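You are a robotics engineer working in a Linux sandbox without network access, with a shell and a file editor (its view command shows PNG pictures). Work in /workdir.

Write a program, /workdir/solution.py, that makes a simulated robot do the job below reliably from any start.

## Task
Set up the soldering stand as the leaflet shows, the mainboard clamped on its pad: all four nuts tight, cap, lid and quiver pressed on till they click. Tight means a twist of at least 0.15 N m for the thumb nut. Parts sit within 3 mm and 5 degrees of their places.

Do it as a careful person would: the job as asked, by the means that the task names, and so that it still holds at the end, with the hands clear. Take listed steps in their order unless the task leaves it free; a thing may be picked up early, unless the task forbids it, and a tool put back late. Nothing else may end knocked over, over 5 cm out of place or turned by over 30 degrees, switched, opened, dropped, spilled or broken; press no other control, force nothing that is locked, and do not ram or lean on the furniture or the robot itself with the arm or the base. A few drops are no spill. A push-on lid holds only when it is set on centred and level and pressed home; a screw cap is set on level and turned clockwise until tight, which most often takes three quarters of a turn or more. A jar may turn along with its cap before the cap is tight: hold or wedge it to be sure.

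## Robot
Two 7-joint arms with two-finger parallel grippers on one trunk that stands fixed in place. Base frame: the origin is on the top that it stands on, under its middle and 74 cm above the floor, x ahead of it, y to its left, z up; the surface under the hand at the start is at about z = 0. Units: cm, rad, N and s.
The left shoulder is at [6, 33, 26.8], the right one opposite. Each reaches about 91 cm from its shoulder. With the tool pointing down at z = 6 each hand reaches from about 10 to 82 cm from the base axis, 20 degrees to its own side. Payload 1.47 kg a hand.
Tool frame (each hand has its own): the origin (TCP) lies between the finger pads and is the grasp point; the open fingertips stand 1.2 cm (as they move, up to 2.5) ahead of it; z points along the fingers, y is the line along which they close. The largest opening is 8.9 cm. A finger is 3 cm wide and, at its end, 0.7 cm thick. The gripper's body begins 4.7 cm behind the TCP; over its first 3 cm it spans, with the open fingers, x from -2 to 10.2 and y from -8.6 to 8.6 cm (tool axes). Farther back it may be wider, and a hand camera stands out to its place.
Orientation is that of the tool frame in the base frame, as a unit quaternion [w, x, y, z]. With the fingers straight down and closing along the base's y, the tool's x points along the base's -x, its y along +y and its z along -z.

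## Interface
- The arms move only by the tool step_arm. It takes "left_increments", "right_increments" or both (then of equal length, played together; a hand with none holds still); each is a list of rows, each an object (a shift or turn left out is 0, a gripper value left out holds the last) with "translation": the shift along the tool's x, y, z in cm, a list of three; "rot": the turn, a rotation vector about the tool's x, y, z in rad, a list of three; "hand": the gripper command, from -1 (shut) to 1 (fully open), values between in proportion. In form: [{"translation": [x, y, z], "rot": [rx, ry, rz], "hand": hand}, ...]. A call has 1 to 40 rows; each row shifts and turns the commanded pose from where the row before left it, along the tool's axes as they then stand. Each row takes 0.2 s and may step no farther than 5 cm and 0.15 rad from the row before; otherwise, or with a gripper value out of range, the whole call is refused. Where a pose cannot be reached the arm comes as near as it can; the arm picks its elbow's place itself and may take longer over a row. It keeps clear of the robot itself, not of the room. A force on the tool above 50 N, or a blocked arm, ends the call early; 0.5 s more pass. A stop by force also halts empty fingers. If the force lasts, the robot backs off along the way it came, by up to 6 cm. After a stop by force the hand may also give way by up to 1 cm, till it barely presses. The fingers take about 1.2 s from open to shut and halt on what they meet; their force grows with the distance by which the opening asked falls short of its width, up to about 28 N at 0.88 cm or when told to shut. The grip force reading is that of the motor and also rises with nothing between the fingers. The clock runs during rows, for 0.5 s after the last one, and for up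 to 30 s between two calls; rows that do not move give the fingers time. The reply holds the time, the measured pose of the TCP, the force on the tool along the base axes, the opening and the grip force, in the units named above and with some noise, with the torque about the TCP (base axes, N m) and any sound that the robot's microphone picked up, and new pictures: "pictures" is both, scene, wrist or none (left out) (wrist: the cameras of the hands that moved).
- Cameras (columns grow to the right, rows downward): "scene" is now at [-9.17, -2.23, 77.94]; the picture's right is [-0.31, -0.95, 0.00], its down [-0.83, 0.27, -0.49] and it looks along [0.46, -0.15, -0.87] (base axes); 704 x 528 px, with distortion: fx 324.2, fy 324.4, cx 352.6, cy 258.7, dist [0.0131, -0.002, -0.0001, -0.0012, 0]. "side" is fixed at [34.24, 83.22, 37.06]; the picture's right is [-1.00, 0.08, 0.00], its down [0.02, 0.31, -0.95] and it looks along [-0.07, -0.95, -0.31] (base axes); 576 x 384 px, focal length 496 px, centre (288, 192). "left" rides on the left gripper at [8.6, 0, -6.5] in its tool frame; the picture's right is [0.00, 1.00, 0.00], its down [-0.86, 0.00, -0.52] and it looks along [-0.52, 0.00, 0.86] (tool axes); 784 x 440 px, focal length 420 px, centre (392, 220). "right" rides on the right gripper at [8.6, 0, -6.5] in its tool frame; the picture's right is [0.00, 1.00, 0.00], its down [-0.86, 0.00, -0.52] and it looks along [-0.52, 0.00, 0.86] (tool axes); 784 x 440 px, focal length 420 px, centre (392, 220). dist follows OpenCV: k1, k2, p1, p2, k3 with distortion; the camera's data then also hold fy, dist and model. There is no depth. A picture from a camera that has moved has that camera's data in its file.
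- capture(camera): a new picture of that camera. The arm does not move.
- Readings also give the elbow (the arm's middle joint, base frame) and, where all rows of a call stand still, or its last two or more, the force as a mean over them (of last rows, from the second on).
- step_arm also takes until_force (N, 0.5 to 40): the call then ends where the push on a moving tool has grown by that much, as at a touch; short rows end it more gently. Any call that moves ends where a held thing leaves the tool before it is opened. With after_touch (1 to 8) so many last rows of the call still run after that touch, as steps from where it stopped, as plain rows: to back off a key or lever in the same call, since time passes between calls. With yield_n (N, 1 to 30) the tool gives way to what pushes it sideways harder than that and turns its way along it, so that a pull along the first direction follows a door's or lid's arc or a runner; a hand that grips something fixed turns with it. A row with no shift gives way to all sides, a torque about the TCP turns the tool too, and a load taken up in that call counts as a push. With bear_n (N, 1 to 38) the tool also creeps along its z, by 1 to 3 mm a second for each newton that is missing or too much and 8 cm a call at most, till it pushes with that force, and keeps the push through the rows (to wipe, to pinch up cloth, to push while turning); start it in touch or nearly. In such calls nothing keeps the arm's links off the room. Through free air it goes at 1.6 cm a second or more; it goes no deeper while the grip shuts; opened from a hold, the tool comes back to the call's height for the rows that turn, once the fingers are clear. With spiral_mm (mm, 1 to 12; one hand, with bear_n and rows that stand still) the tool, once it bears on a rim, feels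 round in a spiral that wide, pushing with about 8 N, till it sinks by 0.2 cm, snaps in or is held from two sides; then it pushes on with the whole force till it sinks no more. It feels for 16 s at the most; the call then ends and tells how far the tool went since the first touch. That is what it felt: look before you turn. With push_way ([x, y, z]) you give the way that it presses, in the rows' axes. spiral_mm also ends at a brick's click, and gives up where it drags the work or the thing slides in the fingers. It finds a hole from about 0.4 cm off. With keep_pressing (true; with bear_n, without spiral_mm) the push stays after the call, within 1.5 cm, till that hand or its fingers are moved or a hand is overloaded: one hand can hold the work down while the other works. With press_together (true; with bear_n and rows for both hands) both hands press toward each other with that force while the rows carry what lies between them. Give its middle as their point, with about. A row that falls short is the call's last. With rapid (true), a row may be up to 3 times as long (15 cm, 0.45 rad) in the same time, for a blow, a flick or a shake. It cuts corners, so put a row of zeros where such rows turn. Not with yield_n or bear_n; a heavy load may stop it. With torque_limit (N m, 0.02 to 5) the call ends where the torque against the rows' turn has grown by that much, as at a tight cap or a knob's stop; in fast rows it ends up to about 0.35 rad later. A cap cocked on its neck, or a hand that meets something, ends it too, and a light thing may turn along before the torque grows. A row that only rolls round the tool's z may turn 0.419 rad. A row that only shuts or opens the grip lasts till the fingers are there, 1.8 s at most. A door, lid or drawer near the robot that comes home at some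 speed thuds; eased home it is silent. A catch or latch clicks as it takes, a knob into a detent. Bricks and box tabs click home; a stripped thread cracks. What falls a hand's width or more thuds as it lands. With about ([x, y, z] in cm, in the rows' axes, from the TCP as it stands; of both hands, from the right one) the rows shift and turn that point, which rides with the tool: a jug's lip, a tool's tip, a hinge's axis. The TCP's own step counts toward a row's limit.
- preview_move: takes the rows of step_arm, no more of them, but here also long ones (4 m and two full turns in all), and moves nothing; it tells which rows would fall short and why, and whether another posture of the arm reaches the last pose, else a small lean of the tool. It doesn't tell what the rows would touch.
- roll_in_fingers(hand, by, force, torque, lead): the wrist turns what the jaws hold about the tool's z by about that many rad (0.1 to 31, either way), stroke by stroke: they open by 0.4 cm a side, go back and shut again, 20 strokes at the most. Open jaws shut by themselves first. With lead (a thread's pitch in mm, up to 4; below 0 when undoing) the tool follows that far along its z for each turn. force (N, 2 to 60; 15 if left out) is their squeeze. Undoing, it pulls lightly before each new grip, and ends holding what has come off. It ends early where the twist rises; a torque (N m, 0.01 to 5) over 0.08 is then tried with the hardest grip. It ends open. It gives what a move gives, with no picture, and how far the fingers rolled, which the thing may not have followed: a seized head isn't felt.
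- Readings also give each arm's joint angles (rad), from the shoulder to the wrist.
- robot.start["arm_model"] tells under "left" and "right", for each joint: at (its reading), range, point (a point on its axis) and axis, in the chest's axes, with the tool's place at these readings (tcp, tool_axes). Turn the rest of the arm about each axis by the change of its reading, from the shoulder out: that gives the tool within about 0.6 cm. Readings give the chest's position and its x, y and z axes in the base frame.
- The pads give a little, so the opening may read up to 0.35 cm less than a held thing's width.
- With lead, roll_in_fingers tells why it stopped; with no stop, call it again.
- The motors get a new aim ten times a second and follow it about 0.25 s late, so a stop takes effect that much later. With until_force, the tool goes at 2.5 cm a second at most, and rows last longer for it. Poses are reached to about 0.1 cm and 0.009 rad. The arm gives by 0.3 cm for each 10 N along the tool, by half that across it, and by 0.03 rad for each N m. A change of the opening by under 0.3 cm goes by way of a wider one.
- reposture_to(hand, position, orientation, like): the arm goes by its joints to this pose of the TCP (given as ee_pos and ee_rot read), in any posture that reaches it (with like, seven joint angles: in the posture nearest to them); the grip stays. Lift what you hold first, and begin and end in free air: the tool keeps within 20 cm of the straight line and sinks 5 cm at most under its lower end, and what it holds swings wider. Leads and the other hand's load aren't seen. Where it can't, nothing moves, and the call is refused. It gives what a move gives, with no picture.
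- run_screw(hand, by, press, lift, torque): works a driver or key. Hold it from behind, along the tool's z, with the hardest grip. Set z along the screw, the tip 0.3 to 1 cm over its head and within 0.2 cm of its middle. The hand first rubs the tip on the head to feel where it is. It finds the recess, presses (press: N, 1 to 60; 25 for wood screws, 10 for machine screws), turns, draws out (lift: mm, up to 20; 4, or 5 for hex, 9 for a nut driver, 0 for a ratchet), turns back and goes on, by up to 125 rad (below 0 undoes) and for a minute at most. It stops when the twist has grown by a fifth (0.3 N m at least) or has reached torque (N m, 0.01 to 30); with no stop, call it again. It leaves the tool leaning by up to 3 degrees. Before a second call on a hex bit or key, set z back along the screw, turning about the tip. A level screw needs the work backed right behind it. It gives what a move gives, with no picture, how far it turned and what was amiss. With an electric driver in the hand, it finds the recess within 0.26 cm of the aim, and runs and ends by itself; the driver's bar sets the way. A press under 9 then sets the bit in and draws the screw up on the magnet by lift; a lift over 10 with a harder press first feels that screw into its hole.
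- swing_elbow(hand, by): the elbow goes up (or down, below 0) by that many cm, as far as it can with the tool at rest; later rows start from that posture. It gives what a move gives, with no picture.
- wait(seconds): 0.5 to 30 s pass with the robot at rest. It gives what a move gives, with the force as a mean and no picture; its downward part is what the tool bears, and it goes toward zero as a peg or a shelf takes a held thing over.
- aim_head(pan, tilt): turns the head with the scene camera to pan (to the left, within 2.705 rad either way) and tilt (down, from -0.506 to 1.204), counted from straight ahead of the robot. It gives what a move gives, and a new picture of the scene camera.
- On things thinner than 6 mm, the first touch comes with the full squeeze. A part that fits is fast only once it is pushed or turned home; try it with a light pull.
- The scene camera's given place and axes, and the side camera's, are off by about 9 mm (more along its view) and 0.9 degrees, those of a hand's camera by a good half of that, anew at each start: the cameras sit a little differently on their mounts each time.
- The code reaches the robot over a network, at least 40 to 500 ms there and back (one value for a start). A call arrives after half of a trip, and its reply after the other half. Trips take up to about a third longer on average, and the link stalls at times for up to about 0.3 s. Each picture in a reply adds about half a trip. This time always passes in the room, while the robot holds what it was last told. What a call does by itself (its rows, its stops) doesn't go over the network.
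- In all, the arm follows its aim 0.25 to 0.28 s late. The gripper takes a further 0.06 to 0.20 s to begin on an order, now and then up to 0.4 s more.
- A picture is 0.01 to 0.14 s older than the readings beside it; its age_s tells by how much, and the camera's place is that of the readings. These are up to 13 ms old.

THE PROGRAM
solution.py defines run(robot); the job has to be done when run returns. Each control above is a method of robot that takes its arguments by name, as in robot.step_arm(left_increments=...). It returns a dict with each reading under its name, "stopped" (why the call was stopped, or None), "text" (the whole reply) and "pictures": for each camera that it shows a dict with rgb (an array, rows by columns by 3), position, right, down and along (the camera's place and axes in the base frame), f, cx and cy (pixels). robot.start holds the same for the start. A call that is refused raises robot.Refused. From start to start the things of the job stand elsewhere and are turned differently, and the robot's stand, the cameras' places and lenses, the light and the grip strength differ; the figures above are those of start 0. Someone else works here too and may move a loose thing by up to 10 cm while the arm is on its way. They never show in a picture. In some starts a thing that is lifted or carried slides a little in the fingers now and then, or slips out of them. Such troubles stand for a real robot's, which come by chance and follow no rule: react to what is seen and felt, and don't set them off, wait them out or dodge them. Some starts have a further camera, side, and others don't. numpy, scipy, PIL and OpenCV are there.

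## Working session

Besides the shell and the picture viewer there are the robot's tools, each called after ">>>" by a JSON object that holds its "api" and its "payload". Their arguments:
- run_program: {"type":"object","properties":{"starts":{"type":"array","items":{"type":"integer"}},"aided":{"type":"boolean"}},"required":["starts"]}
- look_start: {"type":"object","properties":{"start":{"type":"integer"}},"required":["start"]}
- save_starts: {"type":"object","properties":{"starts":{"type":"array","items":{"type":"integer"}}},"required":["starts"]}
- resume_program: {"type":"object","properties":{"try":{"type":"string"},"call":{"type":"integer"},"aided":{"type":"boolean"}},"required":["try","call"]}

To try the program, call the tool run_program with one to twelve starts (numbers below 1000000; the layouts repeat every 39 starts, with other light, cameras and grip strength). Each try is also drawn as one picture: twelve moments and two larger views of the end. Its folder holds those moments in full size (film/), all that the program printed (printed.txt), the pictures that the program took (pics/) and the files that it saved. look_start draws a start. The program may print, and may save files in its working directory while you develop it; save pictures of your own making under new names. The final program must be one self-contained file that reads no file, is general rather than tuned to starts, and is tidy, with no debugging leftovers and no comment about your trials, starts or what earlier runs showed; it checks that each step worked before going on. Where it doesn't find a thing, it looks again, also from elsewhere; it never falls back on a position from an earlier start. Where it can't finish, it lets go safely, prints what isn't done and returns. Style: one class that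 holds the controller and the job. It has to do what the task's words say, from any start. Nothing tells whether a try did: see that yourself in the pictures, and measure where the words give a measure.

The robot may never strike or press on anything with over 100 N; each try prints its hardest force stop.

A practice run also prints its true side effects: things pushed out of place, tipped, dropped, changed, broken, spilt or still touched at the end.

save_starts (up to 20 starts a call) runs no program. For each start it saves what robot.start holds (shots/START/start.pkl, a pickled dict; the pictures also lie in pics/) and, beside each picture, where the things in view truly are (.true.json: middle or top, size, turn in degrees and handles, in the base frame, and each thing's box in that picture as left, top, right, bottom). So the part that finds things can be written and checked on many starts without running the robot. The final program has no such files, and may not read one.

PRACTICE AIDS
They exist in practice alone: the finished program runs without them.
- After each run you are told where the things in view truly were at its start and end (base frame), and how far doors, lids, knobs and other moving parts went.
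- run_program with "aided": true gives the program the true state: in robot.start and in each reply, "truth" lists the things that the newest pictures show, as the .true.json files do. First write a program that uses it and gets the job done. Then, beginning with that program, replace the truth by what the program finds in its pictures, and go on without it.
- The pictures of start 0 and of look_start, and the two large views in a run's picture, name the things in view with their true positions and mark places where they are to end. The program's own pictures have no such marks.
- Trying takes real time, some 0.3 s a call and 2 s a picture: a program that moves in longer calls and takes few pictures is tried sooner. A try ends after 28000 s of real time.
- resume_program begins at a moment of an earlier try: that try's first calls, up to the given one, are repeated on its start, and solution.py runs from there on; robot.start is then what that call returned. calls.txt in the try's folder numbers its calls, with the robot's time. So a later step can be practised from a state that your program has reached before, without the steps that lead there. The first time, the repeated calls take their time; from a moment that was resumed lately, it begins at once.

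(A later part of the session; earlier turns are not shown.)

```bash
cd /workdir && cat src/20_motion.py
```

```text
class SolderingStand:
    """The controller of both arms and the job they do."""

    def __init__(self, robot):
        self.robot = robot
        self.now = robot.start
        self.chains = {arm: self.read_chain(arm) for arm in ARMS}
        for arm in ARMS:
            self.chains[arm].parked = self.balls(arm, np.r_[REST, 0])
        self.room = self.mat = self.base = None
        self.fixtures = NOTHING
        self.offset = {arm: np.zeros(3) for arm in ARMS}
        self.mount = {arm: np.eye(4) for arm in ARMS}
        self.calibrated = set()
        self.tint = {}
        self.things = []

    # ------------------------------------------------------------ kinematics

    def read_chain(self, arm):
        """Joint axes, tool pose and covering balls of the upright arm."""
        model = self.robot.start["arm_model"][arm]
        moved = frame(self.robot.start["chest position"])
        points, axes = [], []
        for point, axis, angle in zip(model["point"], model["axis"], model["at"]):
            axis = unit(np.array(axis, float))
            points.append(carry(moved, point))
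            axes.append(moved[:3, :3] @ axis)
            moved = moved @ frame(point, -angle * axis) @ frame(-np.array(point))
        tool = frame(model["tcp"], Rotation.from_matrix(np.transpose(model["tool_axes"])).as_rotvec())
        tool = moved @ tool
        balls = {link: np.array(rows, float) + [*points[0], 0] for link, rows in LINK_BALLS.items()}
        balls[7] = np.c_[carry(tool, HAND_BALLS[:, :3]), HAND_BALLS[:, 3]]
        return SimpleNamespace(points=np.array(points), axes=np.array(axes), tool=tool,
                               balls=balls, limits=np.array(model["range"]))

    def links(self, arm, joints):
        """How each link has moved from the upright arm."""
        chain = self.chains[arm]
        moved = [np.eye(4)]
        for point, axis, angle in zip(chain.points, chain.axes, joints):
            step = frame(turn=angle * axis)
            step[:3, 3] = point - step[:3, :3] @ point
            moved.append(moved[-1] @ step)
        return np.array(moved)

    def tool_at(self, arm, joints):
        return self.links(arm, joints)[7] @ self.chains[arm].tool

    def balls(self, arm, joints):
        moved = self.links(arm, joints)
        return np.vstack([np.c_[carry(moved[link], rows[:, :3]), rows[:, 3]]
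                          for link, rows in self.chains[arm].balls.items()])

    def seed(self, arm, pose, swivel):
        """Rough elbow-up joints for a pose."""
        chain = self.chains[arm]
        wrist = carry(pose, (0, 0, -24.7)) - chain.points[0]
        stretch = np.clip(np.hypot(*wrist[:2]) / 60, 0.2, 1.1)
        joints = np.array([np.arctan2(wrist[1], wrist[0]) * chain.axes[0, 2] - swivel, 1.7 * stretch - 1.1,
                           swivel, 3.3 - 1.9 * stretch, 0, 0.9, 0])
        joints[6] = (yaw_of(inverse(self.tool_at(arm, joints)) @ pose)
                     * np.sign(chain.axes[6] @ chain.tool[:3, 2]))
        return joints

    def solve(self, arm, pose, seed):
        """Joints near the seed, and with its third joint, that give a tool pose; or None."""
        chain = self.chains[arm]
        joints = np.array(seed, float)
        free = [0, 1, 3, 4, 5, 6]
        for _ in range(30):
            moved = self.links(arm, joints)
            tool = moved[7] @ chain.tool
            error = np.r_[pose[:3, 3] - tool[:3, 3], 30 * turn_of(pose @ inverse(tool))]
            if np.abs(error).max() < 0.01:
                joints[[0, 4, 6]] = wrap(joints[[0, 4, 6]])
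                inside = (joints > chain.limits[:, 0] + 0.04) & (joints < chain.limits[:, 1] - 0.04)
                return joints if inside.all() and joints[3] < 3.08 else None
            axes = np.einsum("nij,nj->ni", moved[:7, :3, :3], chain.axes)
            points = np.einsum("nij,nj->ni", moved[:7, :3, :3], chain.points) + moved[:7, :3, 3]
            rates = np.c_[np.cross(axes, tool[:3, 3] - points), 30 * axes][free].T
            step = np.linalg.solve(rates.T @ rates + 0.5 * np.eye(6), rates.T @ error)
            joints[free] += step / max(1.0, np.abs(step).max() / 0.5)
        return None

    # -------------------------------------------------------------- clearance

    def room_gap(self, points):
        """Distance of points from the walls and the easels."""
        x, y, z = np.moveaxis(points, -1, 0)
        gap = np.minimum(self.room.back - x, y - self.room.right)
        for front, low, high in self.room.easels:
            ahead = (front + EASEL_SLOPE * z - x) / np.hypot(1, EASEL_SLOPE)
            outside = np.stack([ahead, np.maximum(low - y, y - high), z - EASEL_HEIGHT])
            gap = np.minimum(gap, np.linalg.norm(np.maximum(outside, 0), axis=0)
                             + np.minimum(outside.max(0), 0))
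        return gap

    @staticmethod
    def column_gap(points, columns=COLUMNS):
        gaps = []
        for start, end, radius in columns:
            start, along = np.array(start, float), np.subtract(end, start)
            share = np.clip((points - start) @ along / (along @ along), 0, 1)
            gaps.append(np.linalg.norm(points - start - share[..., None] * along, axis=-1) - radius)
        return np.min(gaps, axis=0)

    def clearance(self, arm, joints, parked=False):
        """Least distance of the arm from the room, the columns and the other arm, as it is or parked."""
        balls = self.balls(arm, joints)
        points, radii = balls[:, :3], balls[:, 3]
        other = self.other(arm)
        theirs = self.chains[other].parked if parked else self.balls(other, self.joints(other))
        gaps = [np.linalg.norm(points[:, None] - theirs[:, :3], axis=2) - theirs[:, 3] - radii[:, None],
                self.column_gap(points[2:]) - radii[2:], points[:, 2] - radii + 1.0]
        if self.room:
            gaps.append(self.room_gap(points) - radii)
        return min(gap.min() for gap in gaps)

    def posture(self, arm, poses):
        """Joints for each of some poses near each other, in the clearest posture; and its clearance."""
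        best, gap = None, 0.0
        spans = [np.linalg.norm(carry(pose, (0, 0, -24.7)) - self.chains[arm].points[0]) for pose in poses]
        for swivel in SWIVELS if max(spans) < 75 else ():
            way = [self.seed(arm, poses[0], swivel)]
            for pose in poses:
                way.append(self.solve(arm, pose, way[-1]))
                if way[-1] is None or (len(way) > 2 and np.abs(way[-1] - way[-2]).max() > 2.2):
                    break
            else:
                least = min(self.clearance(arm, joints, parked=True) for joints in way[1:])
                if least > gap + (0 if best is None else 0.7):
                    best, gap = way[1:], least
                if gap > 1.5:
                    break
        return best, gap

    def way_is_free(self, arm, start, end, floor, need):
        """Whether the joints may go straight from start to end, the tool above floor."""
        shares = np.linspace(0, 1, 4 + int(10 * np.abs(end - start).max()))[1:]
        for share in np.r_[shares[::3], shares[1::3], shares[2::3]]:
            joints = start + share * (end - start)
            lowest = min(self.tool_at(arm, joints)[2, 3], self.balls(arm, joints)[:, 2].min())
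            if lowest < floor or self.clearance(arm, joints) < need:
                return False
        return True

    def route(self, arm, start, end):
        """Postures to pass on a free way from start to end, or None."""
        floor = min(TRAVEL_HEIGHT - 2.0, *(self.tool_at(arm, q)[2, 3] - 1.0 for q in (start, end)))
        need = min(1.0, *(self.clearance(arm, q) - 0.3 for q in (start, end)))
        if self.way_is_free(arm, start, end, floor, need):
            return [end]
        limits = self.chains[arm].limits + [0.08, -0.08]
        dice = np.random.default_rng(0)
        trees = [[[start]], [[end]]]
        for attempt in range(600):
            grown, facing = trees[attempt % 2], trees[1 - attempt % 2]
            aim = start + dice.random() * (end - start)
            aim = np.clip(aim + dice.normal(size=7) * (0.15 + attempt / 500), *limits.T)
            branch = min(grown, key=lambda way: np.abs(way[-1] - aim).sum())
            if not self.way_is_free(arm, branch[-1], aim, floor, need):
                continue
            grown.append(branch + [aim])
            for twig in (facing[0], min(facing, key=lambda way: np.abs(way[-1] - aim).sum())):
                if self.way_is_free(arm, aim, twig[-1], floor, need):
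                    way = grown[-1] + twig[::-1]
                    return self.shortened(arm, way[::-1] if attempt % 2 else way, floor, need)
        return None

    def shortened(self, arm, way, floor, need):
        kept, at = [], 0
        while at < len(way) - 1:
            at = next(k for k in range(len(way) - 1, at, -1)
                      if k == at + 1 or self.way_is_free(arm, way[at], way[k], floor, need))
            kept.append(way[at])
        return kept

    # ----------------------------------------------------------------- moving

    @staticmethod
    def other(arm):
        return ARMS[1 - ARMS.index(arm)]

    def joints(self, arm):
        return np.array(self.now[arm + "_joint angles"], float)

    def width(self, arm):
        return self.now[arm + "_width"]

    def pose(self, arm):
        """The tool's pose, in the frame in which its camera is placed."""
        w, x, y, z = self.now[arm + "_ee_rot"]
        return frame(self.now[arm + "_ee_pos"] + self.offset[arm],
                     Rotation.from_quat([x, y, z, w]).as_rotvec())

    def order(self, control, **arguments):
        self.now = getattr(self.robot, control)(**arguments)
        return self.now

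    def rows(self, start, end, stride=3.0):
        """Rows that lead the tool straight from one pose to another."""
        change = inverse(start) @ end
        turn = turn_of(change)
        count = int(max(np.linalg.norm(change[:3, 3]) / stride, np.linalg.norm(turn) / 0.12)) + 1
        return [{"translation": (change[:3, 3] @ frame(turn=turn * i / count)[:3, :3] / count).tolist(),
                 "rot": (turn / count).tolist()} for i in range(count)]

    def play(self, arm, rows, **options):
        for first in range(0, len(rows), 40):
            self.order("step_arm", **{arm + "_increments": rows[first:first + 40]}, **options)
            if self.now["stopped"]:
                break
        return self.now

    def move(self, arm, pose, stride=3.0, **options):
        """A short straight move."""
        return self.play(arm, self.rows(self.pose(arm), pose, stride), **options)

    def rise(self, arm, height=TRAVEL_HEIGHT):
        pose = self.pose(arm)
        if pose[2, 3] < height - 1.0:
            self.move(arm, shifted(pose, (0, 0, height - pose[2, 3])))

    def swing(self, arm, joints):
        """Go straight by the joints to a posture, in legs that are nearly straight for the tool."""
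        start = self.joints(arm)
        ends = [self.tool_at(arm, q)[:3, 3] for q in (start, (start + joints) / 2, joints)]
        if np.linalg.norm(ends[1] - (ends[0] + ends[2]) / 2) > 12 or ends[1][2] < min(ends[0][2], ends[2][2]) - 3:
            return self.swing(arm, (start + joints) / 2) and self.swing(arm, joints)
        pose = self.tool_at(arm, joints)
        x, y, z, w = Rotation.from_matrix(pose[:3, :3]).as_quat().tolist()
        try:
            self.order("reposture_to", hand=arm, position=pose[:3, 3].tolist(),
                       orientation=[w, x, y, z], like=joints.tolist())
        except self.robot.Refused as refusal:
            self.note("refused", str(refusal)[:200])
            return False
        return not self.now["stopped"] and np.abs(self.joints(arm) - joints).max() < 0.5

    @staticmethod
    def overhead(pose):
        return shifted(pose, (0, 0, max(0.0, TRAVEL_HEIGHT - pose[2, 3])))

    def travel(self, arm, *poses, pictures="none"):
        """Bring the tool to the first pose, in a posture that suits all; tells whether it got there."""
        self.park(self.other(arm))
        high = self.overhead(poses[0])
        postures, _ = self.posture(arm, [high, *poses])
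        if postures is None:
            return False
        self.rise(arm)
        way = self.route(arm, self.joints(arm), postures[0])
        if way is None or not all(self.swing(arm, joints) for joints in way):
            return False
        if high[2, 3] > poses[0][2, 3] + 0.05:
            self.move(arm, poses[0], pictures=pictures)
        return not self.now["stopped"] and np.linalg.norm(self.pose(arm)[:3, 3] - poses[0][:3, 3]) < 1.0

    def park(self, arm):
        """Raise the arm over its own base, where it is in nobody's way."""
        rest = np.r_[REST, np.clip(self.joints(arm)[6], -2.9, 2.9)]
        if np.abs(self.joints(arm) - rest).max() < 0.15:
            return True
        self.rise(arm)
        way = self.route(arm, self.joints(arm), rest)
        if way and all(self.swing(arm, joints) for joints in way):
            return True
        self.rise(arm, 40.0)
        return self.swing(arm, rest)

    def grip(self, arm, width, **options):
        """Bring the fingers to an opening, or shut them on what is between them."""
        return self.play(arm, [{"hand": float(np.clip(2 * width / OPEN - 1, -1, 1))}], **options)

    # ---------------------------------------------------------------- the room

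    def measure_room(self):
        """Find the two walls and the easels from where the green mat ends."""
        self.mat = np.zeros(FLOOR.shape[:2], bool)
        for pan in (0.45, -0.45):
            self.mat |= self.mat_in(self.order("aim_head", pan=pan, tilt=1.0)["pictures"]["scene"])
        self.room = self.room_from(self.mat)

    @staticmethod
    def mat_in(picture):
        """Which points of the floor grid the head camera shows as mat."""
        axes = np.array([picture["right"], picture["down"], picture["along"]])
        local = (FLOOR.reshape(-1, 3) - picture["position"]) @ axes.T
        lens = np.array([[picture["f"], 0, picture["cx"]],
                         [0, picture.get("fy", picture["f"]), picture["cy"]], [0, 0, 1.0]])
        local[:, 2] = np.maximum(local[:, 2], 0.3 * np.linalg.norm(local, axis=1))
        pixels = cv2.projectPoints(local, np.zeros(3), np.zeros(3), lens,
                                   np.array(picture.get("dist", np.zeros(5)), float))[0]
        pixels = pixels.reshape(*FLOOR.shape[:2], 2).astype(np.float32)
        image = cv2.remap(cv2.GaussianBlur(picture["rgb"].astype(np.float32), (0, 0), 0.9),
                          pixels[..., 0], pixels[..., 1], cv2.INTER_LINEAR)
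        logs = np.log(image + 2)
        tint = logs[..., [0, 2]] - logs[..., 1:2]
        near = (FLOOR[..., 0] < 50) & (np.abs(FLOOR[..., 1]) < 50) & (image[..., 1] > 10)
        green = near & (tint.sum(-1) < np.percentile(tint[near].sum(-1), 40))
        mat = np.linalg.norm(tint - np.median(tint[green], axis=0), axis=-1) < 0.11
        mat &= np.abs(logs[..., 1] - np.median(logs[green, 1])) < 0.55
        return ndimage.binary_opening(mat, np.ones((4, 4)))

    @staticmethod
    def room_from(mat):
        xs, ys = FLOOR[:, 0, 0], FLOOR[0, :, 1]
        labels, _ = ndimage.label(mat)
        sizes = np.bincount(labels.ravel())
        mat = mat & (sizes[labels] > 400)
        back = xs[np.flatnonzero(mat.sum(1) > 20).max()]
        right = ys[np.flatnonzero(mat.sum(0) > 30).min()]
        row = np.searchsorted(xs, back - 14)
        covered, _ = ndimage.label(~mat[row - 2:row + 3].any(0) & (ys > right))
        easels = []
        for (span,) in ndimage.find_objects(covered):
            if span.stop - span.start < 40:
                continue
            fronts = [xs[np.flatnonzero(column).max()] for column in mat[:row, span].T if column.any()]
            if not fronts:
                continue
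            front = np.percentile(fronts, 60)
            edge = np.searchsorted(xs, front + 2.0)
            sides = np.flatnonzero(~mat[edge:edge + 3, span].any(0)) + span.start
            easels.append((front, ys[sides.min()], ys[sides.max()]))
        return SimpleNamespace(back=back, right=right, easels=easels)
```

```bash
cd /workdir && cat src/30_vision.py
```

```text
    # ---------------------------------------------------------------- pictures

    def view_of(self, arm, picture, width):
        """A hand camera's picture, made ready for fitting."""
        seen = frame(picture["position"], Rotation.from_matrix(
            np.transpose([picture["right"], picture["down"], picture["along"]])).as_rotvec())
        image = cv2.GaussianBlur(picture["rgb"].astype(np.float32), (0, 0), 0.7)
        tool = seen @ inverse(CAMERA_MOUNT)
        return SimpleNamespace(arm=arm, seen=seen, tool=tool, image=image,
                               colours=self.colours_of(arm, image, picture["f"] / seen[2, 3]),
                               focal=picture["f"], centre=np.array([picture["cx"], picture["cy"]]),
                               fingers=placed(fingers(width, 0.1 if arm in self.calibrated else 0.7), tool))

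    def colours_of(self, arm, image, scale):
        """Red, blue, light and glint of each pixel; scale is in pixels to the cm."""
        logs = np.log(cv2.GaussianBlur(image, (0, 0), 0.6) + 1)
        tints, light = logs[..., [0, 2]] - logs[..., 1:2], logs[..., 1].copy()
        coarse, lit = tints[4::8, 4::8], light[4::8, 4::8]
        tint = self.tint.get(arm, np.float32((-0.19, -0.19)))
        for near in (0.12, 0.07, 0.06):
            mat = (np.linalg.norm(coarse - tint, axis=-1) < near) & (lit > 3.5)
            tint = np.median(coarse[mat], axis=0) if mat.sum() > 400 else tint
        self.tint.setdefault(arm, tint)
        usual = np.median(lit[mat]) if mat.sum() > 200 else np.median(lit) - 0.3
        spread = [cv2.GaussianBlur(np.float32(layer), (0, 0), scale / 2) for layer in (mat * (lit - usual), mat)]
        level = cv2.resize(spread[0] / (spread[1] + 0.03), light.shape[::-1]) + usual
        glint = cv2.morphologyEx(light, cv2.MORPH_TOPHAT, np.ones((int(5 * scale),) * 2))
        return np.float32(np.dstack([tints - tint, light - level, glint]))

    def look(self, arm):
        """The picture that came with the arm's last move, or else a new one."""
        if arm not in (self.now.get("pictures") or {}):
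            self.play(arm, [{}], pictures="wrist")
        view = self.view_of(arm, self.now["pictures"][arm], self.width(arm))
        self.offset[arm] = view.tool[:3, 3] - self.now[arm + "_ee_pos"]
        return view

    def camera(self, view):
        return view.seen @ self.mount[view.arm]

    def pixels(self, view, points):
        local = carry(inverse(self.camera(view)), points)
        return view.focal * local[..., :2] / np.maximum(local[..., 2:], 0.5) + view.centre

    def rays(self, view, pixels):
        """The camera's place, and the ways from it through some pixels."""
        camera = self.camera(view)
        local = np.c_[(pixels - view.centre) / view.focal, np.ones(len(pixels))]
        return camera[:3, 3], unit(local @ camera[:3, :3].T)

    @staticmethod
    def inside(view, pixels, border=3):
        return (np.abs(pixels - view.centre) < view.centre - border).all(-1)

    def visible(self, view, points, solids=NOTHING):
        eye = self.camera(view)[:3, 3]
        hits = ray_hits(joined([solids, view.fingers]), eye, points - eye, 0.012).min(0)
        return (hits > 1) & self.inside(view, self.pixels(view, points))

    @staticmethod
    def sample(image, pixels):
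        pixels = pixels.astype(np.float32)
        return cv2.remap(image, pixels[..., 0], pixels[..., 1], cv2.INTER_LINEAR, borderMode=cv2.BORDER_REPLICATE)

    @staticmethod
    def likeness(colours, paint):
        """How well colours match a paint, from 0 to 1."""
        red, blue, light, glint = np.moveaxis(colours, -1, 0)
        values = dict(red=red, blue=blue, cool=blue - red, light=light, glint=glint)
        within = [np.min([np.minimum(values[name] - low, high - values[name]) / SOFTNESS[name]
                          for name, (low, high) in ranges.items()], axis=0) for ranges in PAINTS[paint]]
        return np.clip(np.max(within, axis=0) + 0.5, 0, 1)

    # ------------------------------------------------------------ model fitting

    def outline(self, kind, pose, view, hidden):
        """The model's edge points that show: in its own frame, as pixels, and their ways in the picture."""
        eye = self.camera(view)[:3, 3]
        local = np.concatenate([kind.rims, flanks(kind.solids, carry(inverse(pose), eye), kind.spacing)])
        edges, own = carry_edges(pose, local), placed(kind.solids, pose)
        if hidden is None:
            shows = ray_hits(own, eye, edges[:, 0] - eye, 0.012).min(0) > 1
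        else:
            shows = self.visible(view, edges[:, 0], joined([own, hidden]))
        at, ahead, aside = np.moveaxis(self.pixels(view, edges[shows, :1] + edges[shows] * [[0], [0.01], [0.01]]), 1, 0)
        return local[shows, 0], at, unit(ahead - at), aside - at

    def match(self, kind, pose, view, hidden, reach):
        """For the model's visible edge points, the picture's edge within reach (cm) of each."""
        points, at, along, darker = self.outline(kind, pose, view, hidden)
        if len(points) == 0:
            return None
        eye, normal = self.camera(view)[:3, 3], along[:, ::-1] * [-1, 1]
        darker = np.sign((darker * normal).sum(1))
        span = max(2.0, reach * view.focal / np.linalg.norm(carry(pose, kind.middle) - eye))
        steps = np.arange(-int(2 * span) - 3, int(2 * span) + 4) / 2
        line = at[:, None] + steps[:, None] * normal[:, None]
        profile = sum(self.sample(view.image, line + aside * along[:, None]) for aside in (-1.5, 0, 1.5)) / 3
        change, steps = profile[:, 2:] - profile[:, :-2], steps[1:-1]
        slope = np.linalg.norm(change, axis=2) * (change.sum(2) * darker[:, None] <= 0)
        peaks = (slope[:, 1:-1] >= slope[:, 2:]) & (slope[:, 1:-1] > slope[:, :-2])
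        worth = peaks * slope[:, 1:-1] ** 0.7 * np.exp(-(steps[1:-1] / span) ** 2)
        best, rows = worth.argmax(1) + 1, np.arange(len(at))
        before, top, after = (slope[rows, best + k] for k in (-1, 0, 1))
        miss = steps[best] + np.clip(0.25 * (before - after) / np.minimum(before + after - 2 * top, -1e-3), -0.5, 0.5)
        return SimpleNamespace(view=view, points=points, found=at + miss[:, None] * normal, normal=normal,
                               miss=miss, weight=np.clip((top - 1.5) / 9, 0, 1) * (worth.max(1) > 0), span=span)

    def adjust(self, kind, pose, matches, prior=None, calibrate=False):
        """The pose, and if asked the camera's mount, that best explain the matched edges.

        A prior is a pose to stay near, and the weights of the shifts and turns from it
        along the axes of some frame.
        """
        matches = [match for match in matches if match]
        centre, axes, weights = prior or (pose, np.eye(4), np.ones(6))
        for _ in range(4 if matches else 0):
            middle = carry(pose, kind.middle)
            normal, right = np.diag([3, 3, 3, 9, 9, 9] * 2).astype(float), np.zeros(12)
            for match in matches:
                camera, points = self.camera(match.view), carry(pose, match.points)
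                local = carry(inverse(camera), points)
                miss = ((self.pixels(match.view, points) - match.found) * match.normal).sum(1)
                slant = (match.normal * local[:, :2]).sum(1) / local[:, 2]
                rate = np.c_[match.normal, -slant] * match.view.focal / local[:, 2:]
                world = rate @ camera[:3, :3].T
                rates = np.c_[world, np.cross(points - middle, world), -rate, -np.cross(local, rate)]
                trust = match.weight ** 2 / (1 + (miss / max(0.5, match.span / 4)) ** 2)
                normal += rates.T @ (rates * trust[:, None])
                right -= rates.T @ (miss * trust)
            both = np.kron(np.eye(2), axes[:3, :3])
            stiffness = both @ np.diag(weights) @ both.T
            normal[:6, :6] += stiffness
            right[:6] += stiffness @ np.r_[carry(centre, kind.middle) - middle, turn_of(centre @ inverse(pose))]
            count = 12 if calibrate else 6
            step = np.linalg.solve(normal[:count, :count], right[:count])
            pose = frame(middle + step[:3], step[3:6]) @ shifted(pose, -middle)
            if calibrate:
                arm = matches[0].view.arm
                self.mount[arm] = self.mount[arm] @ frame(step[6:9], step[9:])
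        return pose

    def fit(self, kind, pose, views, hidden=NOTHING, reaches=(0.4, 0.2, 0.1), prior=None):
        """Refine a pose on the edges; also gives the share of the model's edges that were met."""
        for reach in reaches:
            pose = self.adjust(kind, pose, [self.match(kind, pose, view, hidden, reach) for view in views], prior)
        matches = [self.match(kind, pose, view, hidden, 0.0) for view in views]
        met = [match.weight ** 0.5 / (1 + (match.miss / 1.2) ** 4) for match in matches if match]
        return pose, sum(one.sum() for one in met) / (sum(len(one) for one in met) + 8)

    def window(self, kind, view, spot, hidden):
        """The picture round a spot, in cells: their rays, colours and the ways of their edges."""
        eye, centre = self.camera(view)[:3, 3], self.pixels(view, spot)
        cell = max(0.8, (kind.size + 0.2) * view.focal / np.linalg.norm(spot - eye) / (CELLS - 4))
        steps = np.arange(-CELLS - SLIDE, CELLS + SLIDE + 1) * cell
        grid = np.stack(np.meshgrid(steps, steps), -1) + centre
        rays = self.rays(view, grid.reshape(-1, 2))[1]
        clear = ray_hits(joined([hidden, view.fingers]), eye, rays).min(0).reshape(grid.shape[:2])
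        clear[~self.inside(view, grid, 0)] = 0.0
        free = clear > np.linalg.norm(spot - eye) - 0.5
        image = self.sample(cv2.GaussianBlur(view.image, (0, 0), 0.4 * cell), grid)
        down, across = np.gradient(image, axis=(0, 1))
        ways = np.dstack([(across ** 2 - down ** 2).sum(2), 2 * (across * down).sum(2)])
        ways *= free[..., None] / (np.linalg.norm(ways, axis=2, keepdims=True) + 30 * min(cell, 3))
        colours = self.sample(view.colours, grid)
        like = np.dstack([self.likeness(colours, paint) for paint in kind.paints])
        layers = np.dstack([cv2.GaussianBlur(ways, (0, 0), 0.7), like * free[..., None]])
        return SimpleNamespace(view=view, eye=eye, centre=centre, cell=cell, clear=clear, like=like,
                               rays=rays.reshape(*clear.shape, 3), layers=np.float32(layers))

    @staticmethod
    def render(kind, pose, eye, rays):
        """For a grid of rays: where the model is met, which paints show, and the ring round them."""
        hits = ray_hits(placed(kind.solids, pose), eye, rays.reshape(-1, 3)).reshape(-1, *rays.shape[:2])
        depth, paint = hits.min(0), kind.solids["paint"][hits.argmin(0)]
        painted = np.dstack([np.isfinite(depth) & (paint == one) for one in kind.paints])
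        ring = (cv2.dilate(np.uint8(painted.any(2)), np.ones((7, 7))) > 0) & np.isinf(depth)
        return depth, painted, ring

    def overlap(self, kind, pose, windows):
        """How well the model's paint and that of the pictures cover each other."""
        common, either = 0.0, 8.0
        for window in windows:
            depth, painted, ring = self.render(kind, pose, window.eye, window.rays)
            painted &= (depth < window.clear + 0.3)[..., None]
            common += window.like[painted].sum()
            either += painted.sum() + window.like[ring & np.isinf(window.clear), 0].sum()
        return common / either

    def slide(self, kind, pose, window):
        """How well the model agrees with a window at each small shift across it."""
        _, painted, ring = self.render(kind, pose, window.eye, window.rays[SLIDE:-SLIDE, SLIDE:-SLIDE])
        pattern = np.zeros((*ring.shape, 2 + len(kind.paints)), np.float32)
        pattern[..., 2:] = 0.7 * painted / (painted.sum() + 5)
        pattern[..., 2] -= 0.5 * ring / (ring.sum() + 5)
        _, at, along, _ = self.outline(kind, pose, window.view, None)
        u, v = np.clip(np.round((at - window.centre) / window.cell).astype(int) + CELLS, 0, 2 * CELLS).T
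        ways = np.c_[along[:, 1] ** 2 - along[:, 0] ** 2, -2 * along[:, 0] * along[:, 1]]
        np.add.at(pattern[..., :2], (v, u), ways / (len(ways) + 5))
        return cv2.matchTemplate(window.layers, pattern, cv2.TM_CCORR)

    def guesses(self, kind, windows, spot, count):
        """The most likely ways for a thing to rest near a spot."""
        side = np.arange(-SLIDE + 2, SLIDE - 1) * (kind.size + 0.2) / (CELLS - 4)
        levels = np.unique([0, 0.25, 0.5, 0.75, 1.0, kind.lies] if kind.lies else [0.0])
        shifts = np.stack(np.meshgrid(side, side, levels - kind.lies), -1).reshape(-1, 3)
        cells = [(self.pixels(one.view, spot + shifts) - one.centre) / one.cell + SLIDE for one in windows]
        unlikely = 0.04 * np.abs(shifts[:, 2])
        ranked = []
        for rest in kind.rests:
            pose = shifted(rest, (*(spot - carry(rest, kind.middle))[:2], kind.lies))
            agreement = np.mean([self.sample(self.slide(kind, pose, window), at[None])[0]
                                 for window, at in zip(windows, cells)], axis=0) - unlikely
            ranked.append((agreement.max() - 0.05 * min(tilt_of(pose), 1.5), shifted(pose, shifts[agreement.argmax()])))
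        kept = []
        for _, pose in sorted(ranked, key=lambda entry: -entry[0]):
            if len(kept) < count and all(np.linalg.norm(turn_of(pose @ inverse(other))) > 0.3 for other in kept):
                kept.append(pose)
        return kept

    def judge(self, kind, guess, windows, hidden):
        """Fit a guess to the windows' pictures; gives the pose and a score from 0 to 1."""
        prior = guess, np.eye(4), np.array([0, 0, 20, 30 * kind.size ** 2, 30 * kind.size ** 2, 0])
        pose, met = self.fit(kind, guess, [window.view for window in windows], hidden,
                             (max(0.3, kind.size / 12), 0.3, 0.15, 0.1), prior)
        lowest = carry(pose, kind.hull)[:, 2].min()
        afloat = max(0.0, -0.3 - lowest, lowest - max(kind.lies, BASE_TOP) - 0.4)
        afloat += 5 * max(0.0, 0.3 - distance_to(hidden, carry(pose, kind.middle))) * (kind is not TRAY)
        return pose, (met + self.overlap(kind, pose, windows)) / 2 - 0.2 * afloat - 0.03 * min(tilt_of(pose), 1.5)

    def windows(self, kind, views, spot, hidden):
        """Windows on a spot in the few views that show it best."""
        around = spot + 0.5 * kind.size * np.array([(0, 0, 0), (1, 0, 0), (-1, 0, 0), (0, 1, 0), (0, -1, 0)])
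        shares = [self.visible(view, around, NOTHING).mean() for view in views]
        views = [views[k] for k in np.argsort(shares)[::-1] if shares[k] >= max(0.3, max(shares) - 0.3)]
        views = [view for view in views if view.arm == views[0].arm or len(self.calibrated) == 2]
        return [self.window(kind, view, spot, hidden) for view in views[:3]]

    def identify(self, kind, views, spot, hidden, tries=3):
        """The pose in which a thing of this kind fits best near a spot, and its score."""
        windows = self.windows(kind, views, spot, hidden)
        if not windows:
            return frame(spot), 0.0
        return max((self.judge(kind, guess, windows, hidden) for guess in self.guesses(kind, windows, spot, tries)),
                   key=lambda result: result[1])

    def spots(self, kind, views, hidden):
        """Places where the views show a patch of about the kind's colour and size."""
        level = kind.lies + carry(kind.rests[0], kind.middle)[2]
        found = []
        for view in views:
            mask = (self.likeness(view.colours, kind.paints[0]) > 0.5).astype(np.uint8)
            for one in joined([view.fingers, hidden]):
                outline = self.pixels(view, rims(one[None], 9.0, every=True)[:, 0])
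                cv2.fillConvexPoly(mask, cv2.convexHull(np.int32(outline)), 0)
            scale = view.focal / np.linalg.norm(self.camera(view)[2, 3] - level)
            mask = cv2.morphologyEx(mask, cv2.MORPH_CLOSE, np.ones((3, 3)))
            mask = cv2.morphologyEx(mask, cv2.MORPH_OPEN, np.ones((max(2, int(scale * min(0.4, kind.area / 40))),) * 2))
            for contour in cv2.findContours(mask, cv2.RETR_EXTERNAL, cv2.CHAIN_APPROX_SIMPLE)[0]:
                if cv2.contourArea(contour) < 8:
                    continue
                eye, rays = self.rays(view, cv2.convexHull(contour)[:, 0])
                if rays[:, 2].max() > -0.2:
                    continue
                patch = cv2.moments(np.float32(eye + rays * (level - eye[2]) / rays[:, 2:])[:, :2].copy())
                ratio = patch["m00"] / kind.area
                if 0.2 < ratio < 5.0:
                    spot = np.array([patch["m10"] / patch["m00"], patch["m01"] / patch["m00"], level])
                    if self.on_bench(spot, eye):
                        found.append((abs(np.log(ratio)), spot))
        kept = []
        for _, spot in sorted(found, key=lambda entry: entry[0]):
            if all(np.linalg.norm(spot - other) > max(1.2, 0.4 * np.sqrt(kind.area)) for other in kept):
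                kept.append(spot)
        return kept

    def on_bench(self, spot, eye):
        """Whether a spot seen from the eye is at this workplace, and no part of the room or the robot."""
        sight = spot + np.linspace(0, 1, 25)[:, None] * (eye - spot)
        return (self.room_gap(sight).min() > 1.0 and self.column_gap(sight).min() > 0.8
                and spot[0] > -2 and spot[1] < self.room.right + BENCH_WIDTH)

    def find(self, kind, views, hidden, count, spots=None):
        """The best few things of a kind in the views."""
        spots = self.spots(kind, views, hidden) if spots is None else spots
        results = [self.identify(kind, views, spot, hidden) for spot in spots[:count + 8]]
        things = []
        for pose, score in sorted(results, key=lambda result: -result[1]):
            self.note("   ", kind.name, pose[:3, 3].round(1), round(np.degrees(tilt_of(pose))), round(score, 2))
            apart = self.room_gap(carry(pose, kind.hull)).min() > -1.5 and all(np.linalg.norm(carry(pose, kind.middle) - self.middle(thing)) > 1.1 + (kind is TRAY) * 12
                        for thing in things)
            if score > SURE_ENOUGH and apart and len(things) < count:
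                things.append(SimpleNamespace(kind=kind, pose=pose, score=score, seat=None))
        return things

    @staticmethod
    def middle(thing):
        return carry(thing.pose, thing.kind.middle)

    @staticmethod
    def solids_of(things):
        return joined(placed(thing.kind.solids, thing.pose) for thing in things if thing.kind is not TRAY)
```

```bash
cd /workdir && cat src/40_survey.py src/90_dev.py ex3.py tools/vis.py tools/t_surv.py tools/geo.py
```

```text
    # ------------------------------------------------------------ looking round

    def obstacles(self, but=None, near=None):
        """Solids of all that stands on the bench, or of that near a point."""
        solids = joined([self.fixtures, self.solids_of(thing for thing in self.things if thing is not but)])
        if near is None:
            return solids
        size = np.hypot(np.linalg.norm(solids["half"], axis=1), solids["height"])
        return solids[np.linalg.norm(solids["pose"][:, :2, 3] - near[:2], axis=1) < size + 17]

    def hand_gap(self, poses, width, solids):
        """For each tool pose, the least distance of the hand from the bench and from some solids."""
        poses = np.reshape(poses, (-1, 4, 4))
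        points = hand_points(width) @ poses[:, :3, :3].transpose(0, 2, 1) + poses[:, None, :3, 3]
        return np.minimum(distance_to(solids, points), points[..., 2]).min(1)

    def arms_for(self, point):
        """Both arms, first the one to which a point lies handier."""
        return sorted(ARMS, key=lambda arm: abs(np.linalg.norm(point[:2] - self.chains[arm].points[0, :2]) - 42))

    @staticmethod
    def aimed(point, yaw, lean, distance):
        """The tool pose whose camera looks at a point from a distance."""
        pose = hand_down((0, 0, 0), yaw, lean)
        return shifted(pose, point - carry(pose @ CAMERA_MOUNT, (0, -0.06 * distance, distance)))

    def vantages(self, arm, point, distance, count, apart, leans=(0.0, 0.5, 0.9, -0.25), but=None):
        """Some poses that the arm can take to see a point from ways well apart."""
        outward = np.arctan2(*(point - self.chains[arm].points[0])[1::-1])
        solids, chosen = self.obstacles(but, point), []
        for lean, more in [(lean, more) for more in (0, 6, 14) for lean in leans]:
            for turn in (1.9, 4.4, 3.14, 0.9, 5.4, 2.5, 3.8, 1.4, 4.9, 0.4, 5.9):
                pose = self.aimed(point, outward + turn + np.pi, lean, distance + more)
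                eye = (pose @ CAMERA_MOUNT)[:3, 3]
                if (all(apart(pose @ CAMERA_MOUNT, other @ CAMERA_MOUNT) for other in chosen)
                        and self.on_bench(point + UP, eye) and ray_hits(solids, eye, point[None] + UP - eye).min(initial=9) > 0.9
                        and self.hand_gap([pose, self.overhead(pose)], OPEN, self.obstacles(near=point)).min() > 2.0
                        and self.posture(arm, [self.overhead(pose), pose])[1] > 0.8):
                    chosen.append(pose)
                    if len(chosen) == count:
                        return chosen
        return chosen

    def views_from(self, arm, poses):
        if poses and self.width(arm) < OPEN - 0.5:
            self.rise(arm)
            self.grip(arm, OPEN)
        return [self.look(arm) for pose in poses if self.travel(arm, pose, pictures="wrist")]

    def views_on(self, point, but=None, distance=21.0):
        """Two close views of a point, or as many as can be had."""
        def apart(one, other):
            return one[:3, 2] @ other[:3, 2] < 0.82

        views = []
        for arm in self.arms_for(point):
            poses = self.vantages(arm, point, distance, 2, apart, but=but)
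            views += self.views_from(arm, poses[:2 - len(views)])
            if len(views) == 2:
                break
        return views

    def sweep(self, aside=0.0):
        """Pictures straight down from high up, along the whole workplace."""
        views = []
        for y in self.room.right + np.linspace(18, BENCH_WIDTH - 4, 7):
            point = np.array([self.room.back - 41 + aside, y, 0.0])
            for arm in self.arms_for(point) if abs(y) > 15 else [ARMS[int(y < 0)], ARMS[int(y >= 0)]]:
                got = self.views_from(arm, [self.aimed(point, np.pi / 2, CAMERA_LEAN, 46.0)])
                views += got
                if got:
                    break
        return views

    def map_mat(self, views):
        """Let the hand cameras' view of the mat, and so of the room, replace the head's."""
        seen, mat = np.zeros((2, *self.mat.shape), bool)
        for view in views:
            shows = self.visible(view, FLOOR.reshape(-1, 3)).reshape(mat.shape)
            seen |= shows
            mat |= shows & (self.likeness(self.sample(view.colours, self.pixels(view, FLOOR)), "mat") > 0.5)
        self.mat = np.where(seen, ndimage.binary_opening(mat, np.ones((3, 3))), self.mat)
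        self.room = self.room_from(self.mat)

    def calibrate(self, arm):
        """Find how a hand's camera sits on its mount, from pictures of the base taken at many angles."""
        def apart(one, other):
            return np.linalg.norm(turn_of(one @ inverse(other))) > 0.85

        middle = self.middle(self.base)
        poses = self.vantages(arm, middle, 27.0, 4, apart, leans=(0.0, 0.3))
        poses += self.vantages(arm, middle, 27.0, 6 - len(poses), apart, leans=(1.0, 0.7))
        outward = np.arctan2(*(middle - self.chains[arm].points[0])[1::-1])
        poses.sort(key=lambda pose: (np.arctan2(pose[1, 0], pose[0, 0]) - outward + np.pi) % (2 * np.pi))
        return self.solve_mount(self.views_from(arm, poses))

    def solve_mount(self, views):
        pose, loose = self.base.pose, (self.base.pose, np.eye(4), np.array([0, 0, 10, 2e4, 2e4, 0]))
        fits = [self.fit(BASE, pose, [view], reaches=(1.8, 1.4, 1.0, 0.6, 0.4, 0.2, 0.1), prior=loose) for view in views]
        matches = [self.match(BASE, own, view, NOTHING, 0.1) for view, (own, met) in zip(views, fits) if met > 0.45]
        self.note("calibration", [round(met, 2) for _, met in fits])
        if len(matches) < 3:
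            return False
        for span in (60.0, 12.0, 4.0):
            for match in matches:
                match.span = span
            pose = self.adjust(BASE, pose, matches, calibrate=True)
        for reach in (0.3, 0.15, 0.1):
            pose = self.adjust(BASE, pose, [self.match(BASE, pose, view, NOTHING, reach) for view in views], calibrate=True)
        met = self.fit(BASE, pose, views, reaches=())[1]
        self.note(views[0].arm, "mount", self.mount[views[0].arm][:3, 3].round(2), turn_of(self.mount[views[0].arm]).round(4),
                  "base", pose[:3, 3].round(3), turn_of(pose).round(4), round(met, 2))
        if met > 0.5:
            self.base.pose = frame((*pose[:2, 3], 0), (0, 0, yaw_of(pose)))
            self.calibrated.add(views[0].arm)
        return met > 0.5

    def take_stock(self, views):
        """Find all that is still missing in the views of a sweep."""
        for kind in KINDS:
            missing = kind.count - sum(thing.kind is kind for thing in self.things)
            if missing:
                self.things += self.find(kind, views, self.solids_of(self.things), missing)

    def note(self, *a):
        print(round(self.now['t'], 1), *a)


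import json as _json
_LOG = []
_look = SolderingStand.look
def _dev_look(self, arm):
    import sys
    view = _look(self, arm)
    _LOG.append(dict(arm=arm, width=self.width(arm), position=list(map(float, self.now['pictures'][arm]['position'])), t=self.now['t'],
                     tag=getattr(self, 'tag', ''), caller=sys._getframe(1).f_code.co_name))
    _json.dump(_LOG, open('looks.json', 'w'))
    return view
SolderingStand.look = _dev_look
def _dump(s, name):
    import pickle
    pickle.dump(dict(room=s.room.__dict__, mat=s.mat, mount=s.mount, tint=s.tint, fixtures=s.fixtures, offset=s.offset,
                     things=[dict(t.__dict__, kind=t.kind.name) for t in s.things]), open(name, 'wb'))
np.set_printoptions(suppress=True, linewidth=200)
def run(robot):
    import time
    s=SolderingStand(robot)
    try:
        for a in ARMS: s.park(a)
        s.measure_room(); print(s.room)
        s.tag='sweep';V=s.sweep(); s.map_mat(V); print(s.room)
        s.things=s.find(BASE,V,NOTHING,1); s.base=s.things[0]
        for a in ARMS: s.tag='cal';s.calibrate(a)
        t=time.process_time();s.take_stock(V);print('cpu',time.process_time()-t)
        _dump(s,'state0.pkl')
        for i,t in sorted(enumerate(s.things),key=lambda e:e[1].pose[1,3]):
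            if t.kind in (BASE,TRAY): continue
            s.tag=f'{t.kind.name} {i}';W=s.views_on(s.middle(t),t)
            pose,sc=s.identify(t.kind,W,s.middle(t),s.solids_of(o for o in s.things if o is not t))
            s.note(s.tag,[v.arm for v in W],pose[:3,3].round(2),round(np.degrees(tilt_of(pose))),round(np.degrees(yaw_of(pose))),round(sc,2),'survey',t.pose[:3,3].round(2),round(t.score,2))
        print('cpu',time.process_time())
    finally: print(' '*3000)
import sys,time; sys.path.insert(0,'/workdir/tools'); sys.path.insert(0,'/workdir')
from geo import load,mont,glob,json
from solution import *
np.set_printoptions(suppress=True,linewidth=160,precision=2)
def stand(n):
    return SolderingStand(SimpleNamespace(start=load(f'/workdir/shots/{n%39}/start.pkl')))
def draw(s,view,kind,pose,size=220,r=None,g=1.3,txt='',hidden=NOTHING):
    c=carry(pose,kind.middle);eye=s.camera(view)[:3,3];u=s.pixels(view,c);r=r or kind.size*1.15+.6
    k=size/(2*r*420/np.linalg.norm(c-eye));A=np.array([[k,0,size/2-k*u[0]],[0,k,size/2-k*u[1]]])
    im=cv2.warpAffine(cv2.convertScaleAbs(view.image[...,::-1],alpha=g),A,(size,size),flags=cv2.INTER_CUBIC)
    m=s.match(kind,pose,view,hidden,0.)
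    if m:
        for p in s.pixels(view,carry(pose,m.points))@A[:,:2].T+A[:,2]: cv2.circle(im,(int(p[0]*8),int(p[1]*8)),7,(255,0,255),-1,cv2.LINE_AA,3)
    cv2.putText(im,txt,(2,12),0,.4,(0,255,255),1)
    return im
def classmap(s,view):
    cols=dict(mat=(60,90,60),white=(230,230,230),grey=(255,200,120),slate=(120,120,120),black=(200,0,200),red=(0,0,255),orange=(0,120,255),gold=(0,180,220),yellow=(0,255,255),blue=(255,80,0),green=(0,255,0))
    out=np.zeros(view.image.shape,np.uint8)
    for p,c in cols.items(): out[s.likeness(view.colours,p)>.5]=c
    return out
def survey(n):
    s=stand(n);sv=load(sorted(glob.glob(f'/workdir/runs/*_start{n}/survey.pkl'))[-1]);s.room=SimpleNamespace(**sv['room'])
    return s,[s.view_of(w['arm'],w['pic'],8.88) for w in sv['views']]
from vis import *
NAMES={'soldering stand base':BASE,'small heat pad':PAD,'customer mainboard':BOARD,'black spacer':SPACER,'clamp bar':BAR,'large solder reel':REEL,'sealed rosin tin':TIN,'brass wool pot':POT,'tip wiper':WIPER,'cordless iron':IRON,'thumb nut':NUT}
ims=[]
for n in map(int,sys.argv[1:]):
    s,V=survey(n);t0=time.time();things=[];log=[];s.note=lambda *a:log.append(a)
    out=[]
    for k in KINDS:
        log.clear();f=s.find(k,V,s.solids_of(things),k.count);things+=f
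        out.append(f"{k.name}:"+','.join(f'{t.score:.2f}' for t in f)+('!!!' if len(f)<k.count else '')+(f'({log[len(f)][-1]})' if len(log)>len(f) else ''))
    print(n,round(time.time()-t0),' '.join(out))
    for t in things:
        v=max(V,key=lambda v:-abs(s.pixels(v,s.middle(t))[1]-170));ims.append(draw(s,v,t.kind,t.pose,size=150 ,txt=f'{n} {t.kind.name} {np.degrees(tilt_of(t.pose)):.0f} z{t.pose[2,3]:.1f}'))
    while len(ims)%12: ims.append(np.zeros((150,150,3),np.uint8))
mont(ims,12,'/workdir/view/a.png')
import pickle,numpy as np,cv2,json,glob,sys
from scipy.spatial.transform import Rotation as Rot
sys.path.insert(0,'/workdir/tools')
from mont import mont
def ray(c,u,v):
    x=(u-c['cx'])/c['f'];y=(v-c['cy'])/c.get('fy',c['f'])
    return np.array(c['position']),np.array(c['along'])+x*np.array(c['right'])+y*np.array(c['down'])
def onz(c,u,v,z):
    o,r=ray(c,u,v); return o+r*(z-o[2])/r[2]
def tri(*L):
    A=np.zeros((3,3));B=np.zeros(3)
    for o,r in L:
        r=r/np.linalg.norm(r);M=np.eye(3)-np.outer(r,r);A+=M;B+=M@o
    return np.linalg.solve(A,B)
def proj(c,P):
    d=np.asarray(P,float)-c['position']; z=d@c['along']
    return np.stack([c['cx']+c['f']*(d@c['right'])/z,c['cy']+c.get('fy',c['f'])*(d@c['down'])/z],-1)
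def load(f): return pickle.load(open(f,'rb'))
def bgr(d,g=1.0): return cv2.convertScaleAbs(cv2.cvtColor(d['rgb'],cv2.COLOR_RGB2BGR),alpha=g)
def crop(d,P,r,size=300,g=1.0):
    uv=proj(d,P); z=(np.asarray(P)-d['position'])@d['along']; rp=r*d['f']/z
    s=size/(2*rp); M=np.array([[s,0,size/2-s*uv[0]],[0,s,size/2-s*uv[1]]])
    return cv2.warpAffine(bgr(d,g),M,(size,size),flags=cv2.INTER_CUBIC)
```

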